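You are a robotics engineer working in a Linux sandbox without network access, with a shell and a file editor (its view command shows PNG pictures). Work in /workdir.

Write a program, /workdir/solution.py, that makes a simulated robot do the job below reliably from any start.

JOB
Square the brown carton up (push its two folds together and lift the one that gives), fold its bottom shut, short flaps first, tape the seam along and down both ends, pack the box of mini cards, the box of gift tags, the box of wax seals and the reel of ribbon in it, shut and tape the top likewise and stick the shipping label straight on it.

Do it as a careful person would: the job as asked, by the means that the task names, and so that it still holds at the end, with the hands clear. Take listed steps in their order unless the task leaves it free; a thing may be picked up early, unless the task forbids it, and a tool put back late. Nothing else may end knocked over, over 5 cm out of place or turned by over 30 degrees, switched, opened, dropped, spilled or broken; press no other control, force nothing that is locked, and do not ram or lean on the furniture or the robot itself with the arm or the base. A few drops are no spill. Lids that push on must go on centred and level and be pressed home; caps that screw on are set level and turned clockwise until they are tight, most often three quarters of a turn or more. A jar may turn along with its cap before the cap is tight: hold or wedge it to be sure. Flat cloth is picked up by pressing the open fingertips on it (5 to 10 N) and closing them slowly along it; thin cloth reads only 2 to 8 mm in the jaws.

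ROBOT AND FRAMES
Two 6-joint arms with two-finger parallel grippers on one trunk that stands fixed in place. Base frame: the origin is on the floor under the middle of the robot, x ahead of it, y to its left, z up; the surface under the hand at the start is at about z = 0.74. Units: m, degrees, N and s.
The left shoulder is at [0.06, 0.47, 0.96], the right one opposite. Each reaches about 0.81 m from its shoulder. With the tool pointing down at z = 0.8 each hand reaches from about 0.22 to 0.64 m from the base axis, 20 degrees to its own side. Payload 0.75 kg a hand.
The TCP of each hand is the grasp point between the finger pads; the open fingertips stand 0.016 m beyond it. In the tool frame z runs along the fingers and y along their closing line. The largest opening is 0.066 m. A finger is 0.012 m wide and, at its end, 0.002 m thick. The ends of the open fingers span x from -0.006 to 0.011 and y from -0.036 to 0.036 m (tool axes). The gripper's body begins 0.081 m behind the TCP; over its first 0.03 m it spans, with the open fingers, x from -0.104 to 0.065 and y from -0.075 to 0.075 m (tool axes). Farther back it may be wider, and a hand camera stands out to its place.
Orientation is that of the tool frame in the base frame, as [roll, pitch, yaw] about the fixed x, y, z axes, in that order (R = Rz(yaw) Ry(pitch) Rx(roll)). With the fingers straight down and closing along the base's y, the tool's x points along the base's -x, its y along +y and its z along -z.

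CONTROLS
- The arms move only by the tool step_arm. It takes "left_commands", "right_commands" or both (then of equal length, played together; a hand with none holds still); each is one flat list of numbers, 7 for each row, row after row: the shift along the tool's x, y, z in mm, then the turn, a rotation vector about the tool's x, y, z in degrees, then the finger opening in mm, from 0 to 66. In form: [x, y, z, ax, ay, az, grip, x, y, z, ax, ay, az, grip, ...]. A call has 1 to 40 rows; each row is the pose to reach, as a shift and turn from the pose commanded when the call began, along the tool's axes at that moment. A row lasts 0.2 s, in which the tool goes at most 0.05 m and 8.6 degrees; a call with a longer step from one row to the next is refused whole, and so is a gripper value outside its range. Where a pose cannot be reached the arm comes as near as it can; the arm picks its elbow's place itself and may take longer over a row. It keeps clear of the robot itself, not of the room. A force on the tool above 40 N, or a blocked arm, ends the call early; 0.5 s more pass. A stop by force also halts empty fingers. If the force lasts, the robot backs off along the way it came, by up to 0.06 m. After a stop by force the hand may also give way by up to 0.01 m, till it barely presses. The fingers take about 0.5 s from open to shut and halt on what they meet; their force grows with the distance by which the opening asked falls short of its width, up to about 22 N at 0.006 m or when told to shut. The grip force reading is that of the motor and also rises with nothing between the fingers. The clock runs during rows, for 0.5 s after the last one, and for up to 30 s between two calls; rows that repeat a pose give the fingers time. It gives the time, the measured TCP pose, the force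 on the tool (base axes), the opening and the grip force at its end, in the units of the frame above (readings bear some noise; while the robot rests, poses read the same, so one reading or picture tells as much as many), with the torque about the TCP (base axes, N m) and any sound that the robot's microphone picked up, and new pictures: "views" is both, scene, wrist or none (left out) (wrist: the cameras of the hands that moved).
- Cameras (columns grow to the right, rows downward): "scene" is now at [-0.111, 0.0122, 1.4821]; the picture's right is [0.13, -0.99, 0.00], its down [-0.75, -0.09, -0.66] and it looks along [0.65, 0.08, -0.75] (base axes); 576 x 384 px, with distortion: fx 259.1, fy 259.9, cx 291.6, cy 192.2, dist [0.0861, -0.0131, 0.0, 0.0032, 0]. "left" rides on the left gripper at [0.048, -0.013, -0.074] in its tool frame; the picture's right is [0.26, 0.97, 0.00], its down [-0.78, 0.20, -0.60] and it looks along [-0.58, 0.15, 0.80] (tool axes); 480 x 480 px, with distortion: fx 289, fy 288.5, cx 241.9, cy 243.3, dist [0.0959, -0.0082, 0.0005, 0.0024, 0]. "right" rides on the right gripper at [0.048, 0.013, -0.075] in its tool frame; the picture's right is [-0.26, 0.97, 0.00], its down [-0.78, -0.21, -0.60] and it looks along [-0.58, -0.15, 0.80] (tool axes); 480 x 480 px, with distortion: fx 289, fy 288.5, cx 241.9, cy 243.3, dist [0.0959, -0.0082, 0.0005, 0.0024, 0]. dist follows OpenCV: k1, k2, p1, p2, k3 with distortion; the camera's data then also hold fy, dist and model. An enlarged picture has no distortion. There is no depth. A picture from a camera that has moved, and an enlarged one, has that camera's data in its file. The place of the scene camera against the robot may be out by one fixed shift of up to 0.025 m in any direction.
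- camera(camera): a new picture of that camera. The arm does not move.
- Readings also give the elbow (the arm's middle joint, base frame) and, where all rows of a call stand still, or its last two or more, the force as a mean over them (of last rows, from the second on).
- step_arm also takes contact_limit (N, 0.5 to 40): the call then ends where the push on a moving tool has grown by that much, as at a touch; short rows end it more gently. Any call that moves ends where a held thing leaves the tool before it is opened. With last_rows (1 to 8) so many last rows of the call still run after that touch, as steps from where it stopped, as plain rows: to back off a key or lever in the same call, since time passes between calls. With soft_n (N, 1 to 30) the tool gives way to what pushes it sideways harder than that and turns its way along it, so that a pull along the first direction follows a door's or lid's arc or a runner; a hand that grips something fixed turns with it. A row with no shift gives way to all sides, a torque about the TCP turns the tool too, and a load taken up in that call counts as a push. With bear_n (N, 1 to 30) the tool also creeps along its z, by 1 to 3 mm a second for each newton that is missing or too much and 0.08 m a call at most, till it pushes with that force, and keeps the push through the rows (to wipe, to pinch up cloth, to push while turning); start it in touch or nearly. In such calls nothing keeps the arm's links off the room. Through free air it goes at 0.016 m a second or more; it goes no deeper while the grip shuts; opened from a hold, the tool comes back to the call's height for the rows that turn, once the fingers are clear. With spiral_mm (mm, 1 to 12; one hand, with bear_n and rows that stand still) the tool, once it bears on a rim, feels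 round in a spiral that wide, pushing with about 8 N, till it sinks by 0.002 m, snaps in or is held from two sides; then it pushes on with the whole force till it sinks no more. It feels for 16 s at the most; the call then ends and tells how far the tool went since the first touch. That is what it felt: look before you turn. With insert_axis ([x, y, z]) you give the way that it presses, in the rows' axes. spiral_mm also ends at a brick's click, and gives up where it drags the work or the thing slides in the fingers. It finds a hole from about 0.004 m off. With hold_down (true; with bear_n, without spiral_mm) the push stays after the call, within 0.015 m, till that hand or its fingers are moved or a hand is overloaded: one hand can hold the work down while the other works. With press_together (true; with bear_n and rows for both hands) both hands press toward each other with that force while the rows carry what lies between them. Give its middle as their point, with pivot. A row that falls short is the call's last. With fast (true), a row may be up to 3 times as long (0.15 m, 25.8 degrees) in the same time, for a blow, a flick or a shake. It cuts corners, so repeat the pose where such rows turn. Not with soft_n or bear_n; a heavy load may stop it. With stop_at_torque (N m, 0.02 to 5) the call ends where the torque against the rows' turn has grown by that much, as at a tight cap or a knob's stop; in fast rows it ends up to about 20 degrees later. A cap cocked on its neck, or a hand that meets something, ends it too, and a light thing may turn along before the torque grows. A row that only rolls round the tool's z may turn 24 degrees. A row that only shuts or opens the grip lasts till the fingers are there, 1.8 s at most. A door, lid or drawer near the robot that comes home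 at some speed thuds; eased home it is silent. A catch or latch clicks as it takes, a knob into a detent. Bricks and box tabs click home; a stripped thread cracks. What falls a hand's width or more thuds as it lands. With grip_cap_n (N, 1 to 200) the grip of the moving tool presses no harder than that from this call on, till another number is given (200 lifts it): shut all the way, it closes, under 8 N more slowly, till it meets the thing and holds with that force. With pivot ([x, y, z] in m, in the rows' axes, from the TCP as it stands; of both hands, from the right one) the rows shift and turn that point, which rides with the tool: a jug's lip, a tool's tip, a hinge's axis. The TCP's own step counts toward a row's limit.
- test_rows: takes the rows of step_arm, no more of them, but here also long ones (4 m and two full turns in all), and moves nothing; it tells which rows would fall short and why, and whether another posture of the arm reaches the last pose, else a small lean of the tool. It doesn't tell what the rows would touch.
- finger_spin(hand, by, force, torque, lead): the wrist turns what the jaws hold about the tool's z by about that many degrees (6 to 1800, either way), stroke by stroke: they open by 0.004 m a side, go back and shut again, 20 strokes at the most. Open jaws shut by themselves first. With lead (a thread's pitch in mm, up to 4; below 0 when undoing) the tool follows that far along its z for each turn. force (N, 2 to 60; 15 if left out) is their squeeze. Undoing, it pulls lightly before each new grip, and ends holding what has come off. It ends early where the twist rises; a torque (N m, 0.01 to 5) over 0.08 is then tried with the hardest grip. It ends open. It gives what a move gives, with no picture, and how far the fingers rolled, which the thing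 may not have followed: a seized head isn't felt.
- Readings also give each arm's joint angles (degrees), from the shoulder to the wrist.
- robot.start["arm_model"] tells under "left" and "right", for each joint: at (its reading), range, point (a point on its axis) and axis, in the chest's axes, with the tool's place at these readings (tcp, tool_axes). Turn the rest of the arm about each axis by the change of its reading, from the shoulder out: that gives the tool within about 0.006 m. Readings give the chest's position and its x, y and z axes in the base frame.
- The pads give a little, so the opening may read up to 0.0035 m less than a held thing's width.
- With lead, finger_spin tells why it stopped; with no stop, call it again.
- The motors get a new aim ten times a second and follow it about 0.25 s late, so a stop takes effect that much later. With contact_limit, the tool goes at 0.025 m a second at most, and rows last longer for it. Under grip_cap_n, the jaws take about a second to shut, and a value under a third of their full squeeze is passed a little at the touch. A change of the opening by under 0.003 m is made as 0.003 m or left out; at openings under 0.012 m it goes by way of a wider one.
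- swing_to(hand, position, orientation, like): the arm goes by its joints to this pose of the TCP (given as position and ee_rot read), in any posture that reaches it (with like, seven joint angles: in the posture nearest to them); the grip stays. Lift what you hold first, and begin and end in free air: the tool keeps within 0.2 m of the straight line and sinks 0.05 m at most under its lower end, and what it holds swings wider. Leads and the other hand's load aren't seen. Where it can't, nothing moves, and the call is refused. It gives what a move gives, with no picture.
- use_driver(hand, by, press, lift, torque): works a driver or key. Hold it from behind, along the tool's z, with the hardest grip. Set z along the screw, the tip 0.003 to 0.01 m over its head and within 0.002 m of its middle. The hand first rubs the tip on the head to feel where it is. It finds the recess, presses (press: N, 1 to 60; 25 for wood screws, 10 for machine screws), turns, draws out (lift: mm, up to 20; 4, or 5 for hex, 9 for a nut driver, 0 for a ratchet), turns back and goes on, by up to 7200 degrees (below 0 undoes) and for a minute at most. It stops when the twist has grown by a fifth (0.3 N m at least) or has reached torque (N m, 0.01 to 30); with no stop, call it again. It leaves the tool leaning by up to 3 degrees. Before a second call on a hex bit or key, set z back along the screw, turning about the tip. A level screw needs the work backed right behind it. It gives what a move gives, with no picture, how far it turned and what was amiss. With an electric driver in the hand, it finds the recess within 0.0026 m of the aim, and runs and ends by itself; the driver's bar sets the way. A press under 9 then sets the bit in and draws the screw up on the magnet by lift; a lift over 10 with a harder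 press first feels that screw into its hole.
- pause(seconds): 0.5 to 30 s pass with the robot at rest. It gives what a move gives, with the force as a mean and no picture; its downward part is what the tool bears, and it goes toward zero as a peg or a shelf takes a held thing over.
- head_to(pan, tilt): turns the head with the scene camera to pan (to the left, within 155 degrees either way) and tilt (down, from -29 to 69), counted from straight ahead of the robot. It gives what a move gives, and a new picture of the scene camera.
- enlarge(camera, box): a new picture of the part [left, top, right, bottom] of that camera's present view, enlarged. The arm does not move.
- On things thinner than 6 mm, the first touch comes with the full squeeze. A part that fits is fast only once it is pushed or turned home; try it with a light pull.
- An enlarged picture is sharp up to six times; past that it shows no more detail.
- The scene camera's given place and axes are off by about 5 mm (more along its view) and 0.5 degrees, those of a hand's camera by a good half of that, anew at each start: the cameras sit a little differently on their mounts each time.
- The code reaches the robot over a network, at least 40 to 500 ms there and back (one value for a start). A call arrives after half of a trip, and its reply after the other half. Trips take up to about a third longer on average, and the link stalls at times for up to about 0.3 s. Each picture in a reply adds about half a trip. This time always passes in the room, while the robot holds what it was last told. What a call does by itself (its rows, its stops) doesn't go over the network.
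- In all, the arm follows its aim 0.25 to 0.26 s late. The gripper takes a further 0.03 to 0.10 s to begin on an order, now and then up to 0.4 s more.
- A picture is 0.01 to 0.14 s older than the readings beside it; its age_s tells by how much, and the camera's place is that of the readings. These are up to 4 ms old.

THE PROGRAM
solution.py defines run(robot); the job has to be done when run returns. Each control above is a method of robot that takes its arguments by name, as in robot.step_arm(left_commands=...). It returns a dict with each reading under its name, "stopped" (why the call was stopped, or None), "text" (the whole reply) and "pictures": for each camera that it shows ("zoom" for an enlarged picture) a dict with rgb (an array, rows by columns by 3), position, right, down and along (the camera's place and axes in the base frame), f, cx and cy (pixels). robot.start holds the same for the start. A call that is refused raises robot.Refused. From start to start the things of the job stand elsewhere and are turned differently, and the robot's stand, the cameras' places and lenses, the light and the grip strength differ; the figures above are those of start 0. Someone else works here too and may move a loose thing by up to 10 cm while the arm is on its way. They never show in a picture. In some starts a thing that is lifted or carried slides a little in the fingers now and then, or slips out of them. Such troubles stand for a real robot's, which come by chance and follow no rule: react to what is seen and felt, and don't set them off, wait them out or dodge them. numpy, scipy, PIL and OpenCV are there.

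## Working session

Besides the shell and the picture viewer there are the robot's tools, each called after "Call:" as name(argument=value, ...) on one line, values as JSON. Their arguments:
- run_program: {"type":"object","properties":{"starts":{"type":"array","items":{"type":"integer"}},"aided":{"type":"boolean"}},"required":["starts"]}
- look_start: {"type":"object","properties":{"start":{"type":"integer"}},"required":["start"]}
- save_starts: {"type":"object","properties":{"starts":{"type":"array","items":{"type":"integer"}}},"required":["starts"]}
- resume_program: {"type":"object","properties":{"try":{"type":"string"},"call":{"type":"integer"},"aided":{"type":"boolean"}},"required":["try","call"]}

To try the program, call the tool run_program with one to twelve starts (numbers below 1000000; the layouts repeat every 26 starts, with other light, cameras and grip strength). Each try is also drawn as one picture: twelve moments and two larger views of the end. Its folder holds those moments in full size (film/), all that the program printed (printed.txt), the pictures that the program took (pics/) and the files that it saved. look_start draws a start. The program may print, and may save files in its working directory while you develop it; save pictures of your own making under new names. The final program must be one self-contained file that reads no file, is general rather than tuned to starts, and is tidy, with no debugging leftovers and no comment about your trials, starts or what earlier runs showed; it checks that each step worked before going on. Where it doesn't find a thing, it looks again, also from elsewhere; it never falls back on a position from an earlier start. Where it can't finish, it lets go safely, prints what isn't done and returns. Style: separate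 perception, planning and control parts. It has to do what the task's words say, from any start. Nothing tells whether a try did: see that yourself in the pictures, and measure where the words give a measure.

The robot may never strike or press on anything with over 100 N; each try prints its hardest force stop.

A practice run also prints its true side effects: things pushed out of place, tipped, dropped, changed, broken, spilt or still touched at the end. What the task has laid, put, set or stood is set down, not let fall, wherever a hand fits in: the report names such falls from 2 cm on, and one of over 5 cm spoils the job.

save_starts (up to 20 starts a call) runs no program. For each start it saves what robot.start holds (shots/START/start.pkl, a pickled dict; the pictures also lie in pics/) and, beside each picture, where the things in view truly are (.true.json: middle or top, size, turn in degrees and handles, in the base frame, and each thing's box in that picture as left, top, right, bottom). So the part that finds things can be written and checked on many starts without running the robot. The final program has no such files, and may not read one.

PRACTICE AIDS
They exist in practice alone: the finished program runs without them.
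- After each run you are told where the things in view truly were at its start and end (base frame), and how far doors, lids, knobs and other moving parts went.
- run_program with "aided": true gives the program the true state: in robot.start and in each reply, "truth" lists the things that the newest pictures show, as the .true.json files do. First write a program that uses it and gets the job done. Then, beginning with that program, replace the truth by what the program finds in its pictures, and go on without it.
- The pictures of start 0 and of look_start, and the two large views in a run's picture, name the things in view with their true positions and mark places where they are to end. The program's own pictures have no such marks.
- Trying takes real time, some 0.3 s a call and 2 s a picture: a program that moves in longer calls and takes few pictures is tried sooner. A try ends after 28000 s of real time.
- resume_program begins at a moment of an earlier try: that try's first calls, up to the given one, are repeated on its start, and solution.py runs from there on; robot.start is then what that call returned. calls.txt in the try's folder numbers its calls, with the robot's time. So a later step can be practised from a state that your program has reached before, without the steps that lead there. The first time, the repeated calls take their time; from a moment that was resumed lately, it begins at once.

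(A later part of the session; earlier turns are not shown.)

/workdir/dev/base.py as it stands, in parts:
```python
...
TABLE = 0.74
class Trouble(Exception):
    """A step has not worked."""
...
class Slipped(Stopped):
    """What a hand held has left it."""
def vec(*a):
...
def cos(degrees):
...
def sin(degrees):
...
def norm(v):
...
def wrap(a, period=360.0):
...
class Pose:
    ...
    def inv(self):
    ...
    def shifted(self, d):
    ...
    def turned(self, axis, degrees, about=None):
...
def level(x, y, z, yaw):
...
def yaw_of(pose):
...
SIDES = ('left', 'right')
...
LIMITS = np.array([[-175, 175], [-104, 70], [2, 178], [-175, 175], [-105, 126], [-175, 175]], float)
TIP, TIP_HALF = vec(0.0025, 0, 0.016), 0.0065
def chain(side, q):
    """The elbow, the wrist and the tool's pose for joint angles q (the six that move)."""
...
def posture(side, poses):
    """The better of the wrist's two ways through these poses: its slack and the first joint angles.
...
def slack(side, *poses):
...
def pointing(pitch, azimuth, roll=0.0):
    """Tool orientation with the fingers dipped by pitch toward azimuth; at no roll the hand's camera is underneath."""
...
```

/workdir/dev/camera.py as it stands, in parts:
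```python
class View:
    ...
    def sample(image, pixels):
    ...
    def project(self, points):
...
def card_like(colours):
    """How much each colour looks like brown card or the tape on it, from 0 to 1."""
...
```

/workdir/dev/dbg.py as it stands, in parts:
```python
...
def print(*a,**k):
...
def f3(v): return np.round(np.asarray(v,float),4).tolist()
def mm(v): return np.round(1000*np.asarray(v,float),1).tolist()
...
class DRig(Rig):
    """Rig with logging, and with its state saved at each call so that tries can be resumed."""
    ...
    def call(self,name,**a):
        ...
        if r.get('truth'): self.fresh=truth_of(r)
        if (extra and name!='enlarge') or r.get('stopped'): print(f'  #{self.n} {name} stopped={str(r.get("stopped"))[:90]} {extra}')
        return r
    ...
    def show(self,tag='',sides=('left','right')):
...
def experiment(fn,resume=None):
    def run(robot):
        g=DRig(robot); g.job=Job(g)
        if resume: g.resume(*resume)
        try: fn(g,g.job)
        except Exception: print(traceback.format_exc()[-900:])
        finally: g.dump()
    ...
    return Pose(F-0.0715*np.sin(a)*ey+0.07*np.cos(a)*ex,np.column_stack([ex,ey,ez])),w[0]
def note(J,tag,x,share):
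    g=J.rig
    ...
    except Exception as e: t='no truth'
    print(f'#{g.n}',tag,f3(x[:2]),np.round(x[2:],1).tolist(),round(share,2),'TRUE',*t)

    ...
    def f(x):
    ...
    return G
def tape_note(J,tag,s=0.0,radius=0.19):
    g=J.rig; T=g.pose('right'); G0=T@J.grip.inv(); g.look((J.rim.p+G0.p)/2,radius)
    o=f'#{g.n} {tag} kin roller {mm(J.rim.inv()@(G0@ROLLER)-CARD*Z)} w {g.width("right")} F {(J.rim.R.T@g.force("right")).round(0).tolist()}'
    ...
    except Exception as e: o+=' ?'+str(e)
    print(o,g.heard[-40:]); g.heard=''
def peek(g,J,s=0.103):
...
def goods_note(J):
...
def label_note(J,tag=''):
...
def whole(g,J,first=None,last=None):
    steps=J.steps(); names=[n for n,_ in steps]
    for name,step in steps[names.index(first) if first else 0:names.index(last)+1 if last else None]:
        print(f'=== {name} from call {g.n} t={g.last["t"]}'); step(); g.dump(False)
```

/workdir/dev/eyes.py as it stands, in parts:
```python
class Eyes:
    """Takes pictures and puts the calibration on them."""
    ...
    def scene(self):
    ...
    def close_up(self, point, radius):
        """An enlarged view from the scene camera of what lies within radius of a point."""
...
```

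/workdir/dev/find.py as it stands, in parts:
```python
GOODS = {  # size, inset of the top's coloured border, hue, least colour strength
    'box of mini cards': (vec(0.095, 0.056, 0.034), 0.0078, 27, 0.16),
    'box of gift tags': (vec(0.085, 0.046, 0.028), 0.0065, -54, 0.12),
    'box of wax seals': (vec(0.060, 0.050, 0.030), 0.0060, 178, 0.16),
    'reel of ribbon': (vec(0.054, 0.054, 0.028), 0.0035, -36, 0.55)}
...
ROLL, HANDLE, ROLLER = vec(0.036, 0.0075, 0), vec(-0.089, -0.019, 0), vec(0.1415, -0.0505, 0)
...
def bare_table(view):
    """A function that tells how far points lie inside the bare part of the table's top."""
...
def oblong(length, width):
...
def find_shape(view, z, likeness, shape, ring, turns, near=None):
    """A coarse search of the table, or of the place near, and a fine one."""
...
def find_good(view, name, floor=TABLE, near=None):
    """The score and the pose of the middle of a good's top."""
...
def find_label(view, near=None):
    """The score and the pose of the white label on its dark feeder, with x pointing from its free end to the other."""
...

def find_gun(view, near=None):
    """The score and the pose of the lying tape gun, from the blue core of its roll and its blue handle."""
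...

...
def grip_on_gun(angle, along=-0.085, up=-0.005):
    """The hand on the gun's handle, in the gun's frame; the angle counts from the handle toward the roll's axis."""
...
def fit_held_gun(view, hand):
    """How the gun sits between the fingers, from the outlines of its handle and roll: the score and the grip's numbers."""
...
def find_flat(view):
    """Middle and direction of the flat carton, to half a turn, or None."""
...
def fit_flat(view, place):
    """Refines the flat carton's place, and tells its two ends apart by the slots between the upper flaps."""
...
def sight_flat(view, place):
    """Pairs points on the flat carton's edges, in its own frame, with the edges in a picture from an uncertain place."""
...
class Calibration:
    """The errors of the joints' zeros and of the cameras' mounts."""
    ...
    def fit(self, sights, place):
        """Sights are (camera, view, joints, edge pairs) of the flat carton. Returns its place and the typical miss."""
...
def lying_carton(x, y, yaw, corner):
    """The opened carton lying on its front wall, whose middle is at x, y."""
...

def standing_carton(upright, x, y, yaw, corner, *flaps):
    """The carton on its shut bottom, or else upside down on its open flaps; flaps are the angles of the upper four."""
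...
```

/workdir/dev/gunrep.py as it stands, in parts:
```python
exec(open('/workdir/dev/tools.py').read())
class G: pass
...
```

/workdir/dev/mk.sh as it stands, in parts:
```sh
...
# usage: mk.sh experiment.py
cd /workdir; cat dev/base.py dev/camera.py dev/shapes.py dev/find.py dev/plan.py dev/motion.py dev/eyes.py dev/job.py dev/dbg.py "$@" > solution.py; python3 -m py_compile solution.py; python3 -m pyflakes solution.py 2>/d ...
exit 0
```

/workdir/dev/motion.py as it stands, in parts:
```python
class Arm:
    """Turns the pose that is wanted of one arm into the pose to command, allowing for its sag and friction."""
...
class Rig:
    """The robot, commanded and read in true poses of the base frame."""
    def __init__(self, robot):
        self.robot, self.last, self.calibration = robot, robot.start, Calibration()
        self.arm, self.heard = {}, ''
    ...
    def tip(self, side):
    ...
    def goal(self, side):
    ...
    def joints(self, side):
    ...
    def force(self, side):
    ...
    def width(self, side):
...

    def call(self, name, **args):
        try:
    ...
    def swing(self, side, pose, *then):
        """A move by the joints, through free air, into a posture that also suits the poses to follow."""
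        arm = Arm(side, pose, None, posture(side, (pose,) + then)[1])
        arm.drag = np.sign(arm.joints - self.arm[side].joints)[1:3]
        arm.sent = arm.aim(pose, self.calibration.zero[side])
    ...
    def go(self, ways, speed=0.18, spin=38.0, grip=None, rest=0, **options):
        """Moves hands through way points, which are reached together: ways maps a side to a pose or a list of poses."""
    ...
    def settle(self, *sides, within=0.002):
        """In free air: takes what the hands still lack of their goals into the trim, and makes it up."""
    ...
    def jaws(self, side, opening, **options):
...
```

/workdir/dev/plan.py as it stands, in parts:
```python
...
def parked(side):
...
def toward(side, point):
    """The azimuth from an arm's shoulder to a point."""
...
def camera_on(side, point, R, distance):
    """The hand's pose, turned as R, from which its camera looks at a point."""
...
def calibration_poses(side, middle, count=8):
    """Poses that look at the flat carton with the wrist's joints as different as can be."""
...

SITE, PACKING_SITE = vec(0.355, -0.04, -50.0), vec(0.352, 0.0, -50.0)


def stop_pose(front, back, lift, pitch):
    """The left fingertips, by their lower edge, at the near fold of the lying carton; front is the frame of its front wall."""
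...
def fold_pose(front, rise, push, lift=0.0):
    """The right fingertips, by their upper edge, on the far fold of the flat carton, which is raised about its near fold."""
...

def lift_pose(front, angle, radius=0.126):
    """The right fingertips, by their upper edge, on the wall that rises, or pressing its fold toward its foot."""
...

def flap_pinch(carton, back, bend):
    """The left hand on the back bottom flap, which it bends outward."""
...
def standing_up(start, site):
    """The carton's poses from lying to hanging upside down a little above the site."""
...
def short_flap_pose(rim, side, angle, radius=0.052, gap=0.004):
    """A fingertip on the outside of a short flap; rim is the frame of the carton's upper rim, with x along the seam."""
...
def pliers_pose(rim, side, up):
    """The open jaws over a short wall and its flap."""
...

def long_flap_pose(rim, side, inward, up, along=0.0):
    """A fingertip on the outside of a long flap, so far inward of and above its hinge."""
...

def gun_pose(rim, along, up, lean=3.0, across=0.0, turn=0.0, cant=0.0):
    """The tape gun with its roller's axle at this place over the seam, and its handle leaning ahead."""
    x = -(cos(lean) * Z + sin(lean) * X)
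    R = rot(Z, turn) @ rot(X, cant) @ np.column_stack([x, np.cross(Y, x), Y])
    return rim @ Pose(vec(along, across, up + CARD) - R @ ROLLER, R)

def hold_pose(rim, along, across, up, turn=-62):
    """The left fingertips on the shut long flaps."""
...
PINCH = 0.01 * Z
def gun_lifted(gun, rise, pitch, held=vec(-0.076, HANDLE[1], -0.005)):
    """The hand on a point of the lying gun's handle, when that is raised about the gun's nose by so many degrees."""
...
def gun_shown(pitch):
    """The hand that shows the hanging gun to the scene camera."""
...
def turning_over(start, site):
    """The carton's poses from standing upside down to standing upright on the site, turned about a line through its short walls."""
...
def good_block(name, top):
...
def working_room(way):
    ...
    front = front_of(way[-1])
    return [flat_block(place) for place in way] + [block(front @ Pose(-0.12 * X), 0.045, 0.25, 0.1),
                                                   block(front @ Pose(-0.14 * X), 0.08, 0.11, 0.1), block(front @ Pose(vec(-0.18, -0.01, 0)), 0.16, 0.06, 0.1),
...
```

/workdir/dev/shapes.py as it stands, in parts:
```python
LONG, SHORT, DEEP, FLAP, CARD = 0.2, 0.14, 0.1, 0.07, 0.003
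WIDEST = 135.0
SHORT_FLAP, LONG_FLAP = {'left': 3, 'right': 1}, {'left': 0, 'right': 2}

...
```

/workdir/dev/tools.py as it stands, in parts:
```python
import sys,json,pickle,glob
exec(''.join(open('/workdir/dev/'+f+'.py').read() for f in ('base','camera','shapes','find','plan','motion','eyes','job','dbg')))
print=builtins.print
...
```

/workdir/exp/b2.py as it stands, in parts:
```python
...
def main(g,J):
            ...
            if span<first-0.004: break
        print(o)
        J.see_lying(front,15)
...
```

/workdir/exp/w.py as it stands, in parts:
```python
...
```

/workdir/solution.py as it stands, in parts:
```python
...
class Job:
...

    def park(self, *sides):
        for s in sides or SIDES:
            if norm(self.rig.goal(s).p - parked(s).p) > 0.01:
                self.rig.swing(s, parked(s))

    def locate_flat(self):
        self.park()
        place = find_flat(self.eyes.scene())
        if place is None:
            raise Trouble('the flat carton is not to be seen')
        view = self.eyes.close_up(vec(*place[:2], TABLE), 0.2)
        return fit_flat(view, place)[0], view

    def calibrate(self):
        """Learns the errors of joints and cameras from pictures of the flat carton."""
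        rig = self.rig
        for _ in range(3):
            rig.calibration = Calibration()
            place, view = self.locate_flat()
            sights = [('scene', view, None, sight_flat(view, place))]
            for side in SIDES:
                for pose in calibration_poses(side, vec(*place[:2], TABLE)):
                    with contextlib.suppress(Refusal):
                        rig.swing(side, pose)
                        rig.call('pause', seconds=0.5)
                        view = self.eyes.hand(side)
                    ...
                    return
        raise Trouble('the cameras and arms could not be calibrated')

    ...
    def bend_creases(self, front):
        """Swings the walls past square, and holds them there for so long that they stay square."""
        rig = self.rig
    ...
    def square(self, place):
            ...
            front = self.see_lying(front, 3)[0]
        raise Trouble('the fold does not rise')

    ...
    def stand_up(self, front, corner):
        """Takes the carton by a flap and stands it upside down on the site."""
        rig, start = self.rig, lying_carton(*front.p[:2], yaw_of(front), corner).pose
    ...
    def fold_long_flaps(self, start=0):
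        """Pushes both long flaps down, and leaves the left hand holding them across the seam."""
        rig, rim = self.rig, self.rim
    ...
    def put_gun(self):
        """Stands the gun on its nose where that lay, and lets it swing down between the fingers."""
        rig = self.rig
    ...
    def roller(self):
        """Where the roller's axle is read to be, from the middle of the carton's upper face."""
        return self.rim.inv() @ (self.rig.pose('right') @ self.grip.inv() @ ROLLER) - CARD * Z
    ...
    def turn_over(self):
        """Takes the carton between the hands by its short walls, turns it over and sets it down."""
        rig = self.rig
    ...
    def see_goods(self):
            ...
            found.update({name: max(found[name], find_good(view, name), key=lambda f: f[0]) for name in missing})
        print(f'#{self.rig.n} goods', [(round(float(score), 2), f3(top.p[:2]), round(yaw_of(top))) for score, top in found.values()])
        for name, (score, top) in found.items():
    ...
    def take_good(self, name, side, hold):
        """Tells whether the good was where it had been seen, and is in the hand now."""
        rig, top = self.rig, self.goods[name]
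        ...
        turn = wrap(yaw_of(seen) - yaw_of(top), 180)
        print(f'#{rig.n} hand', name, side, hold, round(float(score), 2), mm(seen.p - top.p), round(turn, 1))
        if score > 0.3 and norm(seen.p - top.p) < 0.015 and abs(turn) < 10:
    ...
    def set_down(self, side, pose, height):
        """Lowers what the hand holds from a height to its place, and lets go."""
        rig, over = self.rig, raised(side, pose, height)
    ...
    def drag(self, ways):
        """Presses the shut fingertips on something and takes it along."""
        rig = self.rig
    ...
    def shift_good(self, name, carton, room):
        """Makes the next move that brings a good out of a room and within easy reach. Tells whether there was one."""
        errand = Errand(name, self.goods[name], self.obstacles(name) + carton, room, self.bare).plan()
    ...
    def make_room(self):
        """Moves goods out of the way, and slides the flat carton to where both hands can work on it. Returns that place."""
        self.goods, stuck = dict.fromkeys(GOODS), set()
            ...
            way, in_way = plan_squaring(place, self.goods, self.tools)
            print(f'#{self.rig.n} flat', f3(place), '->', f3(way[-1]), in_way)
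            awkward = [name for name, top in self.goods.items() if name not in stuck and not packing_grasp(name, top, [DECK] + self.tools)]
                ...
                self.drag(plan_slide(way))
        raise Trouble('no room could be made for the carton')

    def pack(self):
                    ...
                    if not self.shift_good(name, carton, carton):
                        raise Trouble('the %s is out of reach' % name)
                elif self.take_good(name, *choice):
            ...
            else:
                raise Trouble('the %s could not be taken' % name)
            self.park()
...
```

View /workdir/out/m.png

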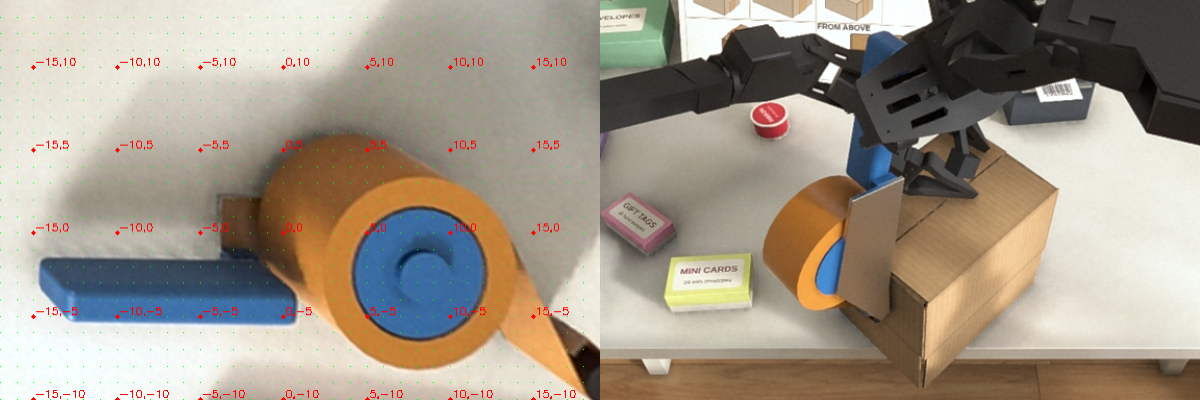

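```bash
cd /workdir && mkdir -p old && cp -r dev old/dev_087 && cat > dev/world.py <<'E'
class World:
    """What is known of the things on the table, and the looks that keep it up to date."""

    def __init__(self, rig):
        self.rig, self.eyes = rig, Eyes(rig)
        self.goods, self.tools, self.bare = dict.fromkeys(GOODS), [], None
        self.front, self.corner = None, 0.0
        self.rim, self.upright, self.flaps = None, False, np.zeros(4)

    def see_flat(self):
        """The flat carton's place, and the view that shows it."""
        self.rig.park()
        place = find_flat(self.eyes.scene())
        if place is None:
            raise Trouble('the flat carton is not to be seen')
        view = self.eyes.close_up(vec(*place[:2], TABLE), 0.2)
        return fit_flat(view, place)[0], view

    def see_lying(self, *corners):
        """Finds the front wall and the corner's angle of the lying carton, whose corner is near one of those given."""
        view = self.eyes.close_up(self.front.p + 0.06 * Z, 0.19)
        fits = [fit_faces([view], lambda x: lying_carton(*x).faces(), (*self.front.p[:2], yaw_of(self.front), corner), (0.015, 0.015, 5, 12))
                for corner in corners or range(3, 110, 12)]
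        x, share = max(fits, key=lambda fit: fit[1])
        note(self, 'lying', x, share)  #D
        if share < 0.55:
            raise Trouble('the carton does not lie as it should')
        self.front, self.corner = level(x[0], x[1], TABLE, x[2]), x[3]

    def expect_standing(self, place, upright):
        self.upright, self.flaps = upright, np.zeros(4)
        self.rim = rim_of(place, upright)

    def see_standing(self, *guesses, spread=10):
        """Finds the rim, the corner and the upper flaps of the standing carton, whose flaps are near one of the guesses."""
        view = self.eyes.close_up(self.rim.p - 0.02 * Z, 0.17)
        fits = [fit_faces([view], lambda x: standing_carton(self.upright, *x).faces(), (*self.rim.p[:2], yaw_of(self.rim), 90, *flaps),
                          (0.015, 0.015, 6, 5) + (spread,) * 4, (0.03, 0.02, 0.012, 0.007, 0.004)) for flaps in guesses or [self.flaps]]
        x, share = max(fits, key=lambda fit: fit[1])
        note(self, 'standing', x, share, [round(f[1], 2) for f in fits][1:])  #D
        if share < 0.4:
            raise Trouble('the carton does not stand as it should')
        self.rim, self.corner, self.flaps = rim_of(x, self.upright), x[3], x[4:]

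    def see_gun(self):
        _, gun = find_gun(self.eyes.scene())
        score, gun = find_gun(self.eyes.close_up(gun.p, 0.2), gun.p)
        print('gun', round(float(score), 2), f3(gun.p[:2]), round(yaw_of(gun), 1))  #D
        if score < 0.4:
            raise Trouble('the tape gun is not to be seen')
        return gun

    def see_grip(self):
        """The hand's pose on the gun that it holds, and its angle to the handle."""
        hand = self.rig.pose('right')
        score, grip = fit_held_gun(self.eyes.close_up(hand.p - 0.09 * Z, 0.17), hand)
        print(f'#{self.rig.n} grip', round(score, 2), grip)  #D
        return grip_on_gun(*grip), grip[0]

    def see_tape(self):
        """How far the tape runs down the near wall and the far wall."""
        near = tape_leg(self.eyes.close_up(self.rim @ vec(-LONG / 2, 0, -0.04), 0.09), self.rim, -1)
        self.rig.swing('right', far_wall_view(self.rim))
        self.rig.call('pause', seconds=0.5)
        far = tape_leg(self.eyes.hand('right'), self.rim, 1)
        self.rig.park()
        print(f'#{self.rig.n} legs', mm([near, far]))  #D
        return near, far

    def see_label(self):
        _, label = find_label(self.eyes.scene())
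        score, label = find_label(self.eyes.close_up(label.p, 0.12), label.p)
        print('label', round(float(score), 2), f3(label.p[:2]), round(yaw_of(label), 1))  #D
        if score < 0.45:
            raise Trouble('the label is not to be seen on its feeder')
        return label

    def see_goods(self):
        """Finds the goods that are not packed yet, and the bare table between them."""
        self.bare = bare_table(self.eyes.scene())
        found = dict.fromkeys(self.goods, (0, None))
        for y in (0.17, -0.2):
            missing = [name for name in found if found[name][0] < 0.7]
            view = self.eyes.close_up(vec(0.45, y, TABLE), 0.28) if missing else None
            found.update({name: max(found[name], find_good(view, name), key=lambda f: f[0]) for name in missing})
        print(f'#{self.rig.n} goods', [(round(float(score), 2), f3(top.p[:2]), round(yaw_of(top))) for score, top in found.values()])  #D
        for name, (score, top) in found.items():
            if score < 0.45:
                raise Trouble('the %s is not to be seen' % name)
            self.goods[name] = top

    def obstacles(self, name):
        return [DECK] + self.tools + [good_block(other, top) for other, top in self.goods.items() if other != name]


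E
cat > dev/job.py <<'E'
class Skill:
    """A part of the job."""

    def __init__(self, world):
        self.world, self.rig = world, world.rig

    def persist(self, action, tries=3):
        """Does something; after a trouble, it clears the hands and begins again."""
        for _ in range(tries - 1):
            try:
                return action()
            except Trouble as trouble:  #R except Trouble:
                print(f'#{self.rig.n} TROUBLE', trouble, where())  #D
                self.rig.withdraw()
        return action()


class Calibrating(Skill):
    def calibrate(self):
        """Learns the errors of joints and cameras from pictures of the flat carton."""
        rig, world = self.rig, self.world
        rig.calibration = Calibration()
        place, view = world.see_flat()
        sights = [('scene', view, None, sight_flat(view, place))]
        for side in SIDES:
            for pose in calibration_poses(side, vec(*place[:2], TABLE)):
                with contextlib.suppress(Refusal):
                    rig.swing(side, pose)
                    rig.call('pause', seconds=0.5)
                    view = world.eyes.hand(side)
                    sights.append((side, view, rig.joints(side), sight_flat(view, place)))
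            rig.park(side)
        if norm((world.see_flat()[0] - place) * (1, 1, 0.003)) > 0.003:
            raise Trouble('the flat carton does not lie still')
        _, miss = rig.calibration.fit([sight for sight in sights if sight[3] is not None], place)
        print('calibration', miss, [s[3] is not None for s in sights], rig.calibration.zero, rig.calibration.mount)  #D
        if miss > 0.002:
            raise Trouble('the cameras and arms could not be calibrated')
        for side in SIDES:
            rig.swing(side, parked(side))

    def run(self):
        self.persist(self.calibrate)


class Handling(Skill):
    """Moves the goods."""

    def take(self, name, side, hold):
        """Tells whether the good was where it had been seen, and is in the hand now."""
        rig, top = self.rig, self.world.goods[name]
        pose = top @ grasp(*hold)
        rig.swing(side, raised(side, backed(pose, 0.07)), pose)
        rig.go({side: backed(pose, 0.07)}, grip=66)
        rig.settle(side)
        score, seen = find_good(self.world.eyes.hand(side), name, near=top.p)
        turn = wrap(yaw_of(seen) - yaw_of(top), 180)
        print(f'#{rig.n} hand', name, side, hold, round(float(score), 2), mm(seen.p - top.p), round(turn, 1))  #D
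        if score > 0.3 and norm(seen.p - top.p) < 0.015 and abs(turn) < 10:
            pose = level(*seen.p, yaw_of(top) + turn) @ grasp(*hold)
            rig.go({side: backed(pose, 0.028)}, speed=0.1)
            rig.settle(side)
            rig.go({side: pose}, speed=0.05)
            rig.jaws(side, 0)
            print('   width', rig.width(side))  #D
            if abs(rig.width(side) + 0.002 - GOODS[name][0][1]) > 0.005:
                rig.jaws(side, 66)
        rig.go({side: [backed(pose, 0.06), raised(side, backed(pose, 0.06))]}, speed=0.12)
        return rig.holds(side)

    def set_down(self, side, pose, height):
        """Lowers what the hand holds from a height to its place, and lets go."""
        rig, over = self.rig, raised(side, pose, height)
        rig.swing(side, raised(side, pose), over, pose)
        rig.go({side: over}, speed=0.1)
        rig.settle(side)
        if not rig.holds(side):
            raise Slipped('what the hand held has left it')
        rig.go({side: pose}, speed=0.06)
        rig.jaws(side, 1000 * rig.width(side) + 9)
        rig.go({side: [backed(pose, 0.03), over, raised(side, pose)]}, speed=0.1)

    def drag(self, ways):
        """Presses the shut fingertips on something and takes it along."""
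        rig = self.rig
        for s, way in ways.items():
            rig.swing(s, raised(s, way[0]), *way)
        rig.go({s: way[0].shifted(0.02 * Z) for s, way in ways.items()}, grip=0)
        rig.settle(*ways)
        rig.go({s: [pose.shifted(-0.009 * Z) for pose in way] for s, way in ways.items()}, speed=0.05)
        rig.go({s: [way[-1].shifted(0.03 * Z), raised(s, way[-1])] for s, way in ways.items()}, speed=0.12)

    def shift(self, name, carton, room):
        """Makes the next move that brings a good out of a room and within easy reach. Tells whether there was one."""
        world = self.world
        errand = Errand(name, world.goods[name], world.obstacles(name) + carton, room, world.bare).plan()
        if errand:
            kind, (side, *move) = errand
            print(f'#{self.rig.n}', kind, name, side, f3((move[1] if kind == 'carry' else move[0][-1]).p))  #D
            if kind == 'drag':
                self.drag({side: move[0]})
            elif self.take(name, side, move[0]):
                self.set_down(side, move[1].shifted(0.001 * Z), 0.81)
            self.rig.park()
        return bool(errand)


class Squaring(Handling):
    def __init__(self, world):
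        super().__init__(world)
        self.lifts, self.radius = itertools.cycle((0, -0.0015, 0.0015, -0.0025, 0, 0.0025)), FACE

    def make_room(self):
        """Moves goods out of the way, and slides the flat carton to where both hands can work on it."""
        world, stuck = self.world, set()
        world.tools = tool_blocks(world.see_gun(), world.see_label())
        for _ in range(16):
            place = world.see_flat()[0]
            world.see_goods()
            way, in_way = plan_squaring(place, world.goods, world.tools)
            print(f'#{self.rig.n} flat', f3(place), '->', f3(way[-1]), in_way)  #D
            awkward = [name for name, top in world.goods.items() if name not in stuck and not packing_grasp(name, top, [DECK] + world.tools)]
            for name in sorted(in_way, key=lambda name: -world.goods[name].p[1]) + awkward:
                if self.shift(name, [flat_block(place)], working_room(way)):
                    break
                stuck.add(name)
            else:
                if len(way) == 1:
                    world.front, world.corner = front_of(place), 2.0
                    return
                self.drag(plan_slide(way))
        raise Trouble('no room could be made for the carton')

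    def reach_folds(self, right, pitch):
        """Sets the left fingertips against the near fold, and the right ones at a pose."""
        rig, front, corner = self.rig, self.world.front, self.world.corner
        rig.swing('left', stop_pose(front, 0.02, 0.12, pitch), *(stop_pose(front, 0, 0, steep) for steep in (pitch, 48, 38)))
        rig.swing('right', right.shifted(0.1 * Z), *(lift_pose(front, angle) for angle in range(0, 151, 15)))
        self.world.see_lying(corner)
        if norm(self.world.front.p - front.p) > 0.006:
            raise Trouble('the carton does not lie still')
        rig.go({'left': stop_pose(front, 0.004, 0.016, pitch), 'right': right.shifted(0.012 * Z)}, grip=50)
        rig.settle(*SIDES)
        rig.go({'left': stop_pose(front, 0.004, -0.004, pitch), 'right': right}, speed=0.04)
        self.world.front = front

    def span(self):
        return norm(self.rig.tip('right') - self.rig.tip('left'))

    def lift_fold(self):
        """Pushes the two folds of the flat carton together, and lifts the one that gives."""
        rig, front, lift = self.rig, self.world.front, next(self.lifts)
        self.reach_folds(fold_pose(front, 0, -0.012, lift), 73)
        rig.go({'right': fold_pose(front, 0, -0.003, lift)}, speed=0.04)
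        rig.settle('right', within=0.0012)
        rig.show('near', ['right'])  #D
        rig.go({'right': [fold_pose(front, 0, 0.007, lift), fold_pose(front, 0, 0.016, lift + 0.003)]}, speed=0.03)
        rig.show('pushed', ['right'])  #D
        rig.go({'right': fold_pose(front, 7, 0.017)}, speed=0.04)
        flat = self.span()
        for push in (0.022, 0.027, 0.032, 0.036, 0.04):
            rig.go({'right': fold_pose(front, 7, push)}, speed=0.04)
            print('   ', push, mm(self.span() - flat), rig.force('right'))  #D
            if self.span() < flat - 0.0025 or norm(rig.force('right')) > 32:
                break
        rig.go({'right': fold_pose(front, 15, 0.04 if self.span() < flat - 0.0025 else push)}, speed=0.05)
        self.world.see_lying(3, 24, 36, 48)
        if self.world.corner < 20:
            raise Trouble('the fold does not rise')

    def meet_fold(self):
        """Sets the fingertips on the raised fold of a carton that has sprung part of the way back."""
        front, angle = self.world.front, self.world.corner - 0.5 + 400 * next(self.lifts)
        self.reach_folds(lift_pose(front, angle, SHORT + 0.02), 73)
        self.rig.settle('right', within=0.0012)
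        self.rig.go({'right': lift_pose(front, angle, SHORT - 0.008)}, speed=0.03)

    def sweep(self, angles):
        """Takes the fold round through these angles, bearing on it no harder than is needed to keep the carton down."""
        for angle in angles:
            self.rig.go({'right': lift_pose(self.world.front, angle, self.radius)}, speed=0.08)
            print('    sweep', round(angle), mm(self.radius), mm(radius_of(self.world.front, self.rig.pose('right'))), self.rig.force('right'))  #D
            self.radius = max(self.radius + 0.0005 * (norm(self.rig.force('right')) - 23), FACE)

    def raise_walls(self):
        rig, world = self.rig, self.world
        self.radius = max(radius_of(world.front, rig.pose('right')) - 0.012, FACE)
        self.sweep(np.arange(64, world.corner + 3, -8)[::-1])
        world.see_lying(52, 64)
        if world.corner < 56:
            raise Trouble('the walls do not rise')
        rig.go({'left': stop_pose(world.front, -0.002, 0, 38)})

    def bend_creases(self):
        """Swings the walls past square, and holds them there for so long that they stay square."""
        rig, world, angle = self.rig, self.world, WIDEST
        self.sweep(range(72, 123, 10))
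        rig.go({'left': [stop_pose(world.front, 0.05, 0.03, 38), stop_pose(world.front, 0.11, 0.15, 38)]})
        world.see_lying(112, 124)
        for _ in range(3):
            self.sweep([angle])
            world.see_lying(124, 136)
            if world.corner > WIDEST - 1:
                break
            angle += min(1 + WIDEST - world.corner, 6)
        rig.call('pause', seconds=5)
        back = [lift_pose(world.front, a, self.radius + 0.008) for a in np.linspace(angle - 5, 70, 7)]
        rig.go({'right': back + [lift_pose(world.front, 45, 0.22)]}, speed=0.12)
        world.see_lying(78, 90)

    def square(self):
        world = self.world
        try:
            if world.front is not None:
                world.see_lying()
        except Trouble:
            world.front = None
        if world.front is None or world.corner < 7:
            self.make_room()
            self.lift_fold()
            self.raise_walls()
        elif world.corner < 62:
            self.meet_fold()
            self.raise_walls()
        elif world.corner < 88:
            self.reach_folds(lift_pose(world.front, world.corner - 14), 38)
            self.radius = FACE
        if world.corner < 88:
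            self.bend_creases()
        if world.corner < 88:
            raise Trouble('the carton does not stay square')

    def stand_up(self):
        """Takes the carton by a flap and stands it upside down on the site."""
        rig, world = self.rig, self.world
        rig.go({'right': rig.goal('right').shifted(0.08 * Z)})
        rig.park('right')
        world.see_lying(90)
        start = lying_carton(*world.front.p[:2], yaw_of(world.front), world.corner).pose
        start = start.shifted(SHORT / 2 * cos(world.corner) * start.R[:, 0])
        poses = standing_up(start, SITE)
        way = [flap_pinch(pose, 0, 14 - 1.4 * i) for i, pose in enumerate(poses)]
        before = [flap_pinch(start, 0.06, 22).shifted(0.08 * Z), flap_pinch(start, 0.05, 20)]
        rig.swing('left', *before, *way)
        rig.go({'left': before[1]}, grip=45)
        rig.settle('left')
        rig.go({'left': way[0]}, speed=0.08)
        rig.jaws('left', 0)
        rig.show('pinch', ['left'])  #D
        if not rig.holds('left'):
            raise Trouble('the flap is not between the fingers')
        rig.go({'left': way[1:]}, speed=0.1)
        rig.settle('left')
        rig.go({'left': way[-1].shifted(-0.041 * Z)}, speed=0.04)
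        rig.jaws('left', 30)
        rig.go({'left': [flap_pinch(poses[-1], back, 0).shifted(-0.04 * Z) for back in (0.04, 0.11)]})
        rig.park('left')
        world.expect_standing(SITE, upright=False)
        world.see_standing(spread=4)

    def run(self):
        self.persist(self.square, 9)
        self.persist(self.stand_up)


class Folding(Skill):
    def push_short_flaps(self):
        """Pushes both short flaps in at once; they spring half of the way back."""
        rig, world = self.rig, self.world
        world.see_standing()
        rim, start = world.rim, min(world.flaps[1], world.flaps[3], 0)
        for s in SIDES:
            rig.swing(s, short_flap_pose(rim, s, start, 0.14, 0.06), *(short_flap_pose(rim, s, a) for a in (start, 45, 90)))
        rig.go({s: short_flap_pose(rim, s, start, gap=0.025) for s in SIDES}, grip=0)
        rig.settle(*SIDES)
        rig.go({s: [short_flap_pose(rim, s, a) for a in np.linspace(start, 88, 7)] for s in SIDES}, speed=0.05)
        rig.go({s: [short_flap_pose(rim, s, a) for a in (70, 40)] + [short_flap_pose(rim, s, 0, 0.13, 0.05)] for s in SIDES}, speed=0.1)
        rig.park()
        world.see_standing((world.flaps[0], 48, world.flaps[2], 48), world.flaps)
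        if min(world.flaps[1], world.flaps[3]) < 25:
            raise Trouble('the short flaps do not fold')

    def crease(self, side):
        """Folds a short flap against its wall between the jaws, so that it stays down."""
        rig, world, flap = self.rig, self.world, SHORT_FLAP[side]
        rig.swing(side, pliers_pose(world.rim, side, 0.1))
        rig.go({side: pliers_pose(world.rim, side, 0.06)}, grip=46)
        rig.settle(side)
        rig.go({side: pliers_pose(world.rim, side, -0.036)}, speed=0.05)
        rig.show('pliers', [side])  #D
        for opening in (25, 15, 15, 46):
            rig.jaws(side, opening)
        rig.go({side: pliers_pose(world.rim, side, 0.1)}, speed=0.1)
        rig.park(side)
        world.see_standing(*(np.where(np.arange(4) == flap, angle, world.flaps) for angle in (92, 60)))
        if world.flaps[flap] < 82:
            raise Trouble('a short flap does not stay down')

    def fold_long_flaps(self):
        """Pushes both long flaps down, and leaves the left hand holding them across the seam."""
        rig, world = self.rig, self.world
        rim, start = world.rim, min(world.flaps[0], world.flaps[2], 0)
        out = 0.06 * sin(start) - 0.02
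        for s in SIDES:
            rig.swing(s, long_flap_pose(rim, s, out - 0.03, 0.14), *(long_flap_pose(rim, s, *step) for step in LONG_FOLD[s]))
        rig.go({s: long_flap_pose(rim, s, out, 0.052 * cos(start)) for s in SIDES}, grip=0)
        rig.settle(*SIDES)
        rig.go({s: [long_flap_pose(rim, s, *step) for step in LONG_FOLD[s]] for s in SIDES}, speed=0.05)
        world.flaps = vec(45, 92, 45, 92)
        world.see_standing((85, 92, 85, 92), spread=8)
        if norm(world.rim.p - rim.p) > 0.005:
            rim = world.rim
            rig.go({s: [long_flap_pose(rim, s, *step) for step in LONG_FOLD[s][2:]] for s in SIDES}, speed=0.05)
        rig.go({'left': [long_flap_pose(rim, 'left', 0.045, 0.03), long_flap_pose(rim, 'left', 0.03, 0.065)]}, speed=0.1)
        rig.go({'left': hold_pose(rim, 0.045, 0.018, 0.052)}, grip=66)
        rig.settle('left')
        rig.go({'left': [hold_pose(rim, 0.045, *step) for step in ((0.012, 0.036), (0.002, 0.018), (-0.002, -0.028))]}, speed=0.05)
        rig.go({'right': [long_flap_pose(rim, 'right', 0.04, 0.025), long_flap_pose(rim, 'right', -0.06, 0.1)]}, speed=0.1)
        rig.park('right')
        world.see_standing(SHUT, spread=3)
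        if min(world.flaps) < 82:
            raise Trouble('the long flaps do not shut')

    def run(self):
        self.persist(self.push_short_flaps)
        for side in SIDES:
            self.persist(lambda: self.crease(side))


class Taping(Folding):
    def __init__(self, world):
        super().__init__(world)
        self.home, self.grip = None, None

    def pick_gun(self):
        rig, world = self.rig, self.world
        for _ in range(3):
            gun = world.see_gun()
            way = [gun_lifted(gun, rise, 80 - 0.35 * rise) for rise in range(0, 71, 10)]
            rig.swing('right', way[0].shifted(0.15 * Z), *way)
            rig.go({'right': way[0].shifted(0.05 * Z)}, grip=44)
            rig.settle('right')
            if norm(find_gun(world.eyes.close_up(gun.p, 0.2), gun.p)[1] @ ROLL - gun @ ROLL) < 0.005:
                rig.go({'right': way[0]}, speed=0.05)
                rig.jaws('right', 0)
                if abs(rig.width('right') - 0.022) < 0.004:
                    if self.home is None or norm(gun.p - self.home.p) > 0.03:
                        self.home = gun
                    return rig.go({'right': way[1:] + [way[-1].shifted(0.1 * Z)]}, speed=0.1)
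                rig.jaws('right', 44)
            rig.go({'right': way[0].shifted(0.15 * Z)})
            rig.park('right')
        raise Trouble('the tape gun could not be taken')

    def swing_gun(self):
        """Tilts the hand until the gun has swung to the angle that suits taping."""
        pitch = 27
        for _ in range(4):
            self.rig.go({'right': gun_shown(pitch)}, spin=25)
            angle = self.world.see_grip()[1]
            if not 15 < angle < 39:
                break
            pitch -= 43 - angle
        self.rig.go({'right': gun_shown(90 - angle)}, spin=25)
        self.grip, angle = self.world.see_grip()
        if not 33 < angle < 58:
            raise Trouble('the tape gun does not sit well in the hand')

    def put_gun(self):
        """Stands the gun on its nose where that lay, and lets it swing down between the fingers."""
        rig = self.rig
        if rig.goal('right').p[2] < 1.1:
            rig.go({'right': rig.goal('right').shifted((1.1 - rig.goal('right').p[2]) * Z)}, speed=0.08)
        rig.go({'right': [gun_shown(pitch) for pitch in (60, 100, 62)]}, spin=30)
        grip, angle = self.world.see_grip()
        top = np.clip(angle + 50, 25, 75)
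        way = [gun_lifted(self.home, top * t, 78 + (top - angle - 78) * t, grip @ PINCH) for t in np.linspace(1, 0, 15)]
        rig.go({'right': [way[0].shifted(0.1 * Z), way[0].shifted(0.02 * Z)]}, spin=25)
        rig.settle('right')
        rig.go({'right': [pose.shifted(-0.002 * Z) for pose in way]}, speed=0.08, spin=25)
        rig.jaws('right', 44)
        rig.go({'right': way[-1].shifted(0.12 * Z)}, speed=0.12)
        rig.park('right')

    def roller_to(self, *places, **options):
        self.rig.go({'right': [gun_pose(self.world.rim, *place) @ self.grip for place in places]}, **options)

    def roller(self):
        """Where the roller's axle is read to be, from the middle of the carton's upper face."""
        return self.world.rim.inv() @ (self.rig.pose('right') @ self.grip.inv() @ ROLLER) - CARD * Z

    def stick_near_end(self):
        """Presses the tape to the near wall, harder each time, until it is heard to come off the roll."""
        rig, square = self.rig, (0, 0, 88.5 - self.world.corner, 0)
        self.roller_to((0, 0.05, 3, -0.11), (-0.15, 0.05, 3, -0.06), (-0.145, 0.02, *square), (-0.135, -0.056, *square))
        rig.settle('right')
        for bend in (8, 12, 16, 20):
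            self.roller_to((-0.112, -0.056, *square), (-0.104, -0.056, *square, bend), speed=0.04, spin=12)
            tape_note(self, 'in %d' % bend)  #D
            rig.heard = ''
            self.roller_to((-0.104, -0.03, *square, bend), speed=0.02)
            if 'rip' in rig.heard:
                return self.roller_to((-0.104, -0.012, *square, bend), speed=0.02)
            self.roller_to((-0.12, -0.03, *square), speed=0.04, spin=12)
        raise Trouble('the tape does not stick')

    def tape_along(self):
        """Rolls the tape up over the near edge and along the seam, while the left hand makes way."""
        rig, rim = self.rig, self.world.rim
        for up in (0.008, 0.014, 0.02, 0.026):
            self.roller_to((-0.088, up), speed=0.02, spin=10)
            if self.roller()[2] > 0.015:
                break
        self.roller_to((-0.088, -0.01, 3, -0.007, 0, -0.5), (-0.05, -0.01, 3, -0.007, 0, -0.5), speed=0.025)
        tape_note(self, 'top')  #D
        rig.go({'left': [hold_pose(rim, 0.045, 0, 0.02), hold_pose(rim, 0.03, 0.06, 0.03, -70), hold_pose(rim, 0, 0.055, 0.02, -75)]}, speed=0.08)
        rig.go({'left': hold_pose(rim, 0, 0.055, -0.03, -75)}, speed=0.05)
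        self.roller_to((0.1, -0.01, 3, -0.007, 0, -0.5), speed=0.03)

    def tape_far_end(self):
        """Rolls the tape down the far wall, and tilts the gun until its blade cuts."""
        turn = 92.5 - self.world.corner
        self.roller_to((0.104, -0.008), (0.104, 0.016), speed=0.03)
        self.roller_to((0.11, 0.018, 20), (0.118, 0.018, 45), (0.128, 0.014, 70, 0, turn), (0.126, -0.018, 70, 0, turn), speed=0.04, spin=20)
        self.roller_to((0.094, -0.018, 70, 0, turn), speed=0.025)
        self.roller_to((0.094, -0.036, 70, 0, turn), speed=0.02)
        tape_note(self, 'down')  #D
        self.roller_to((0.1, -0.042, 45, 0, turn), (0.1, -0.048, 28, 0, turn), speed=0.03, spin=18)
        self.roller_to((0.145, -0.048, 25, 0, turn), (0.16, 0.08, 3), speed=0.06, spin=20)

    def seal(self):
        rig, world = self.rig, self.world
        world.see_standing(world.flaps, (45, 92, 45, 92), SHUT)
        self.fold_long_flaps()
        self.pick_gun()
        try:
            self.swing_gun()
            self.stick_near_end()
            self.tape_along()
            self.tape_far_end()
        finally:
            if rig.holds('right'):
                self.put_gun()
        rig.go({'left': [rig.goal('left').shifted(0.06 * Z), hold_pose(world.rim, 0, 0.07, 0.08, -75)]})
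        rig.park('left')
        world.see_standing(SHUT, (45, 92, 45, 92), spread=3)
        if min(world.flaps) < 85:
            raise Trouble('the tape does not hold the flaps')
        if min(world.see_tape()) < 0.03:
            raise Trouble('the tape does not run down both ends')

    def run(self):
        self.persist(self.seal, 4)


class Turning(Skill):
    def turn_over(self):
        """Takes the carton between the hands by its short walls, turns it over and sets it down."""
        rig, world = self.rig, self.world
        world.see_standing(SHUT, spread=3)
        poses = turning_over(vec(*world.rim.p[:2], yaw_of(world.rim)), PACKING_SITE)
        ways = {s: [turning_pose(pose, s, -0.012) for pose in poses] for s in SIDES}
        for s in SIDES:
            rig.swing(s, turning_pose(poses[0], s, 0.04).shifted(0.1 * Z), *ways[s])
            rig.go({s: turning_pose(poses[0], s, 0.015)}, grip=66 * (s == 'right'))
        rig.settle(*SIDES)
        rig.go({s: ways[s][0] for s in SIDES}, speed=0.03)
        rig.go({s: ways[s][1:-1] for s in SIDES}, speed=0.07, spin=25)
        rig.go({s: ways[s][-1] for s in SIDES}, speed=0.04)
        rig.go({s: turning_pose(poses[-1], s, 0.02) for s in SIDES}, speed=0.04)
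        rig.go({s: turning_pose(poses[-1], s, 0.04).shifted(0.15 * Z) for s in SIDES})
        rig.park()
        world.expect_standing(PACKING_SITE, upright=True)
        world.see_standing(spread=4)

    def spread_flaps(self, long, angle):
        """Bends two of the top flaps outward, to make room for a hand."""
        rig, world = self.rig, self.world
        world.see_standing()
        ways = {s: [spread_pose(world.rim, s, long, a) for a in np.linspace(0, angle, 8)] for s in SIDES}
        starts = {s: spread_pose(world.rim, s, long, 0, 0.022) for s in SIDES}
        for s in SIDES:
            rig.swing(s, raised(s, ways[s][3], 0.98), starts[s], *ways[s])
        rig.go({s: [starts[s].shifted(0.06 * Z), starts[s].shifted(0.035 * Z)] for s in SIDES}, grip=0)
        rig.settle(*SIDES)
        rig.go({s: [starts[s]] + ways[s] for s in SIDES}, speed=0.05)
        rig.go({s: [ways[s][5], ways[s][3], raised(s, ways[s][3], 0.98)] for s in SIDES}, speed=0.1)
        rig.park()
        world.see_standing((-55 * long, -35) * 2, world.flaps)
        if max(world.flaps[1 - long::2]) > -15:
            raise Trouble('the top flaps do not spread')

    def run(self):
        self.turn_over()
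        self.persist(lambda: self.spread_flaps(False, 80))
        self.persist(lambda: self.spread_flaps(True, 118))


class Packing(Handling):
    def pack(self, name):
        world = self.world
        for _ in range(6):
            self.rig.park()
            world.see_standing()
            world.see_goods()
            choice = packing_grasp(name, world.goods[name], world.obstacles(name), world.rim)
            if choice is None:
                carton = open_carton_blocks(world.rim)
                if not self.shift(name, carton, carton):
                    raise Trouble('the %s is out of reach' % name)
            elif self.take(name, *choice):
                self.set_down(choice[0], packing_pose(world.rim, name, choice[0], choice[1][1]), 0.9)
                del world.goods[name]
                return self.rig.park()
        raise Trouble('the %s could not be taken' % name)

    def run(self):
        for name in GOODS:
            self.persist(lambda: self.pack(name), 4)
        self.world.see_standing()  #D
        goods_note(self.world)  #D


class Labelling(Skill):
    def dab(self, *places):
        rim = self.world.rim
        self.rig.go({'left': [dab_pose(rim, along, up) for along in places for up in (0.012, -0.009, -0.009, 0.012)]}, speed=0.06)

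    def fetch(self):
        """Draws the label off its feeder by its free end, and brings it over the carton."""
        rig, rim, label = self.rig, self.world.rim, self.world.see_label()
        way = [label_pinch(label, -0.15, 0.13).toward(label_pose(rim, 0.05, 0.12), t) for t in np.linspace(0, 1, 7)]
        rig.swing('right', label_pinch(label, -0.12, 0.12), label_pinch(label, -0.03, 0), *way, label_pose(rim, 0.03, 0))
        rig.go({'right': label_pinch(label, -0.08, 0.012)}, grip=24)
        rig.settle('right')
        rig.go({'right': label_pinch(label, -0.03, -0.003)}, speed=0.05)
        rig.jaws('right', 0)
        rig.go({'right': [label_pinch(label, -0.07, 0.01), label_pinch(label, -0.13, 0.04)]}, speed=0.04)
        rig.go({'right': way + [label_pose(rim, 0.014, 0.07)]}, speed=0.12)
        rig.settle('right')

    def lay(self):
        """Lays the label on the carton, holds it there while the right hand lets go, and dabs it down."""
        rig, rim = self.rig, self.world.rim
        rig.swing('left', dab_pose(rim, -0.07, 0.1), dab_pose(rim, 0.04, 0))
        rig.go({'left': dab_pose(rim, -0.06, 0.03)}, grip=36)
        rig.settle('left')
        rig.go({'right': [label_pose(rim, *step) for step in ((0.014, 0.045), (0.022, 0.032), (0.027, 0.018))]}, speed=0.04)
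        self.dab(-0.04)
        rig.go({'right': label_pose(rim, 0.03, 0.006)}, speed=0.05)
        rig.go({'left': [dab_pose(rim, -0.01, 0.018), dab_pose(rim, -0.01, -0.008)]}, speed=0.05)
        rig.jaws('right', 8)
        rig.go({'right': label_pose(rim, 0.07, 0.01)}, speed=0.03)
        rig.go({'right': label_pose(rim, 0.13, 0.08), 'left': dab_pose(rim, -0.01, 0.018)}, speed=0.1)
        rig.park('right')
        self.dab(*np.linspace(-0.04, 0.04, 5))
        rig.jaws('left', 4)
        self.dab(*np.linspace(0.04, -0.04, 5))
        rig.go({'left': dab_pose(rim, -0.06, 0.1)})
        rig.park()

    def stick(self):
        """Returns by how many degrees the label is askew."""
        world = self.world
        world.see_standing(SHUT, spread=3)
        self.fetch()
        label_note(world, 'hover')  #D
        self.lay()
        world.see_standing(SHUT, spread=3)
        score, label = find_stuck_label(world.eyes.close_up(world.rim.p, 0.14), world.rim)
        print('stuck', score, mm(world.rim.inv() @ label.p), yaw_of(label) - yaw_of(world.rim))  #D
        label_note(world, 'end')  #D
        if score < 0.5:
            raise Trouble('the label is not on the carton')
        return abs(wrap(yaw_of(label) - yaw_of(world.rim), 180))

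    def run(self):
        if self.persist(self.stick) > 8:
            raise Trouble('the label sticks askew')


def stages(world):
    folding, taping = Folding(world), Taping(world)
    return [('getting ready', Calibrating(world)), ('squaring the carton', Squaring(world)),
            ('folding the short bottom flaps', folding), ('shutting and taping the bottom', taping),
            ('turning the carton upright', Turning(world)), ('packing', Packing(world)),
            ('folding the short top flaps', folding), ('shutting and taping the top', taping), ('labelling', Labelling(world))]


def run(robot):
    rig = Rig(robot)
    todo = stages(World(rig))
    try:
        while todo:
            todo[0][1].run()
            del todo[0]
    except Trouble as trouble:
        rig.withdraw()
        print('Stopped: %s. Not done: %s.' % (trouble, ', '.join(name for name, _ in todo)))
E
python3 - <<'E'
import re
def sub(f,a,b,n=1):
    s=open(f).read(); assert s.count(a)>=1,(f,a); open(f,'w').write(s.replace(a,b))
D='/workdir/dev/'
sub(D+'shapes.py',"WIDEST = 135.0\nSHORT_FLAP, LONG_FLAP = {'left': 3, 'right': 1}, {'left': 0, 'right': 2}","SHORT_FLAP, SHUT = {'left': 3, 'right': 1}, (90, 92, 90, 92)")
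sub(D+'plan.py',"SITE, PACKING_SITE = vec(0.355, -0.04, -50.0), vec(0.352, 0.0, -50.0)\n","SITE, PACKING_SITE = vec(0.355, -0.04, -52.0), vec(0.352, 0.0, -50.0)\nWIDEST, FACE = 136.5, 0.126\n")
sub(D+'plan.py',"def lift_pose(front, angle, radius=0.126):","def lift_pose(front, angle, radius=FACE):")
sub(D+'plan.py',"def flap_pinch(","""def radius_of(front, hand):
    \"\"\"How far the upper edge of the right fingertips is from the foot of the wall that rises.\"\"\"
    return norm((front.inv() @ (hand @ (TIP - TIP_HALF * X)) - vec(LONG / 2, 0, CARD))[::2])


def flap_pinch(""")
sub(D+'plan.py',"def long_flap_pose(","""LONG_FOLD = {'left': ((0.014, 0.052), (0.034, 0.046), (0.044, 0.036), (0.048, 0.02), (0.048, 0.0)),
             'right': ((0.012, 0.052), (0.03, 0.046), (0.039, 0.034), (0.04, 0.016), (0.038, -0.002))}


def long_flap_pose(""")
sub(D+'plan.py','''turn=0.0, cant=0.0):
    """The tape gun with its roller's axle at this place over the seam, and its handle leaning ahead."""''','''turn=0.0, cant=0.0, bend=0.0):
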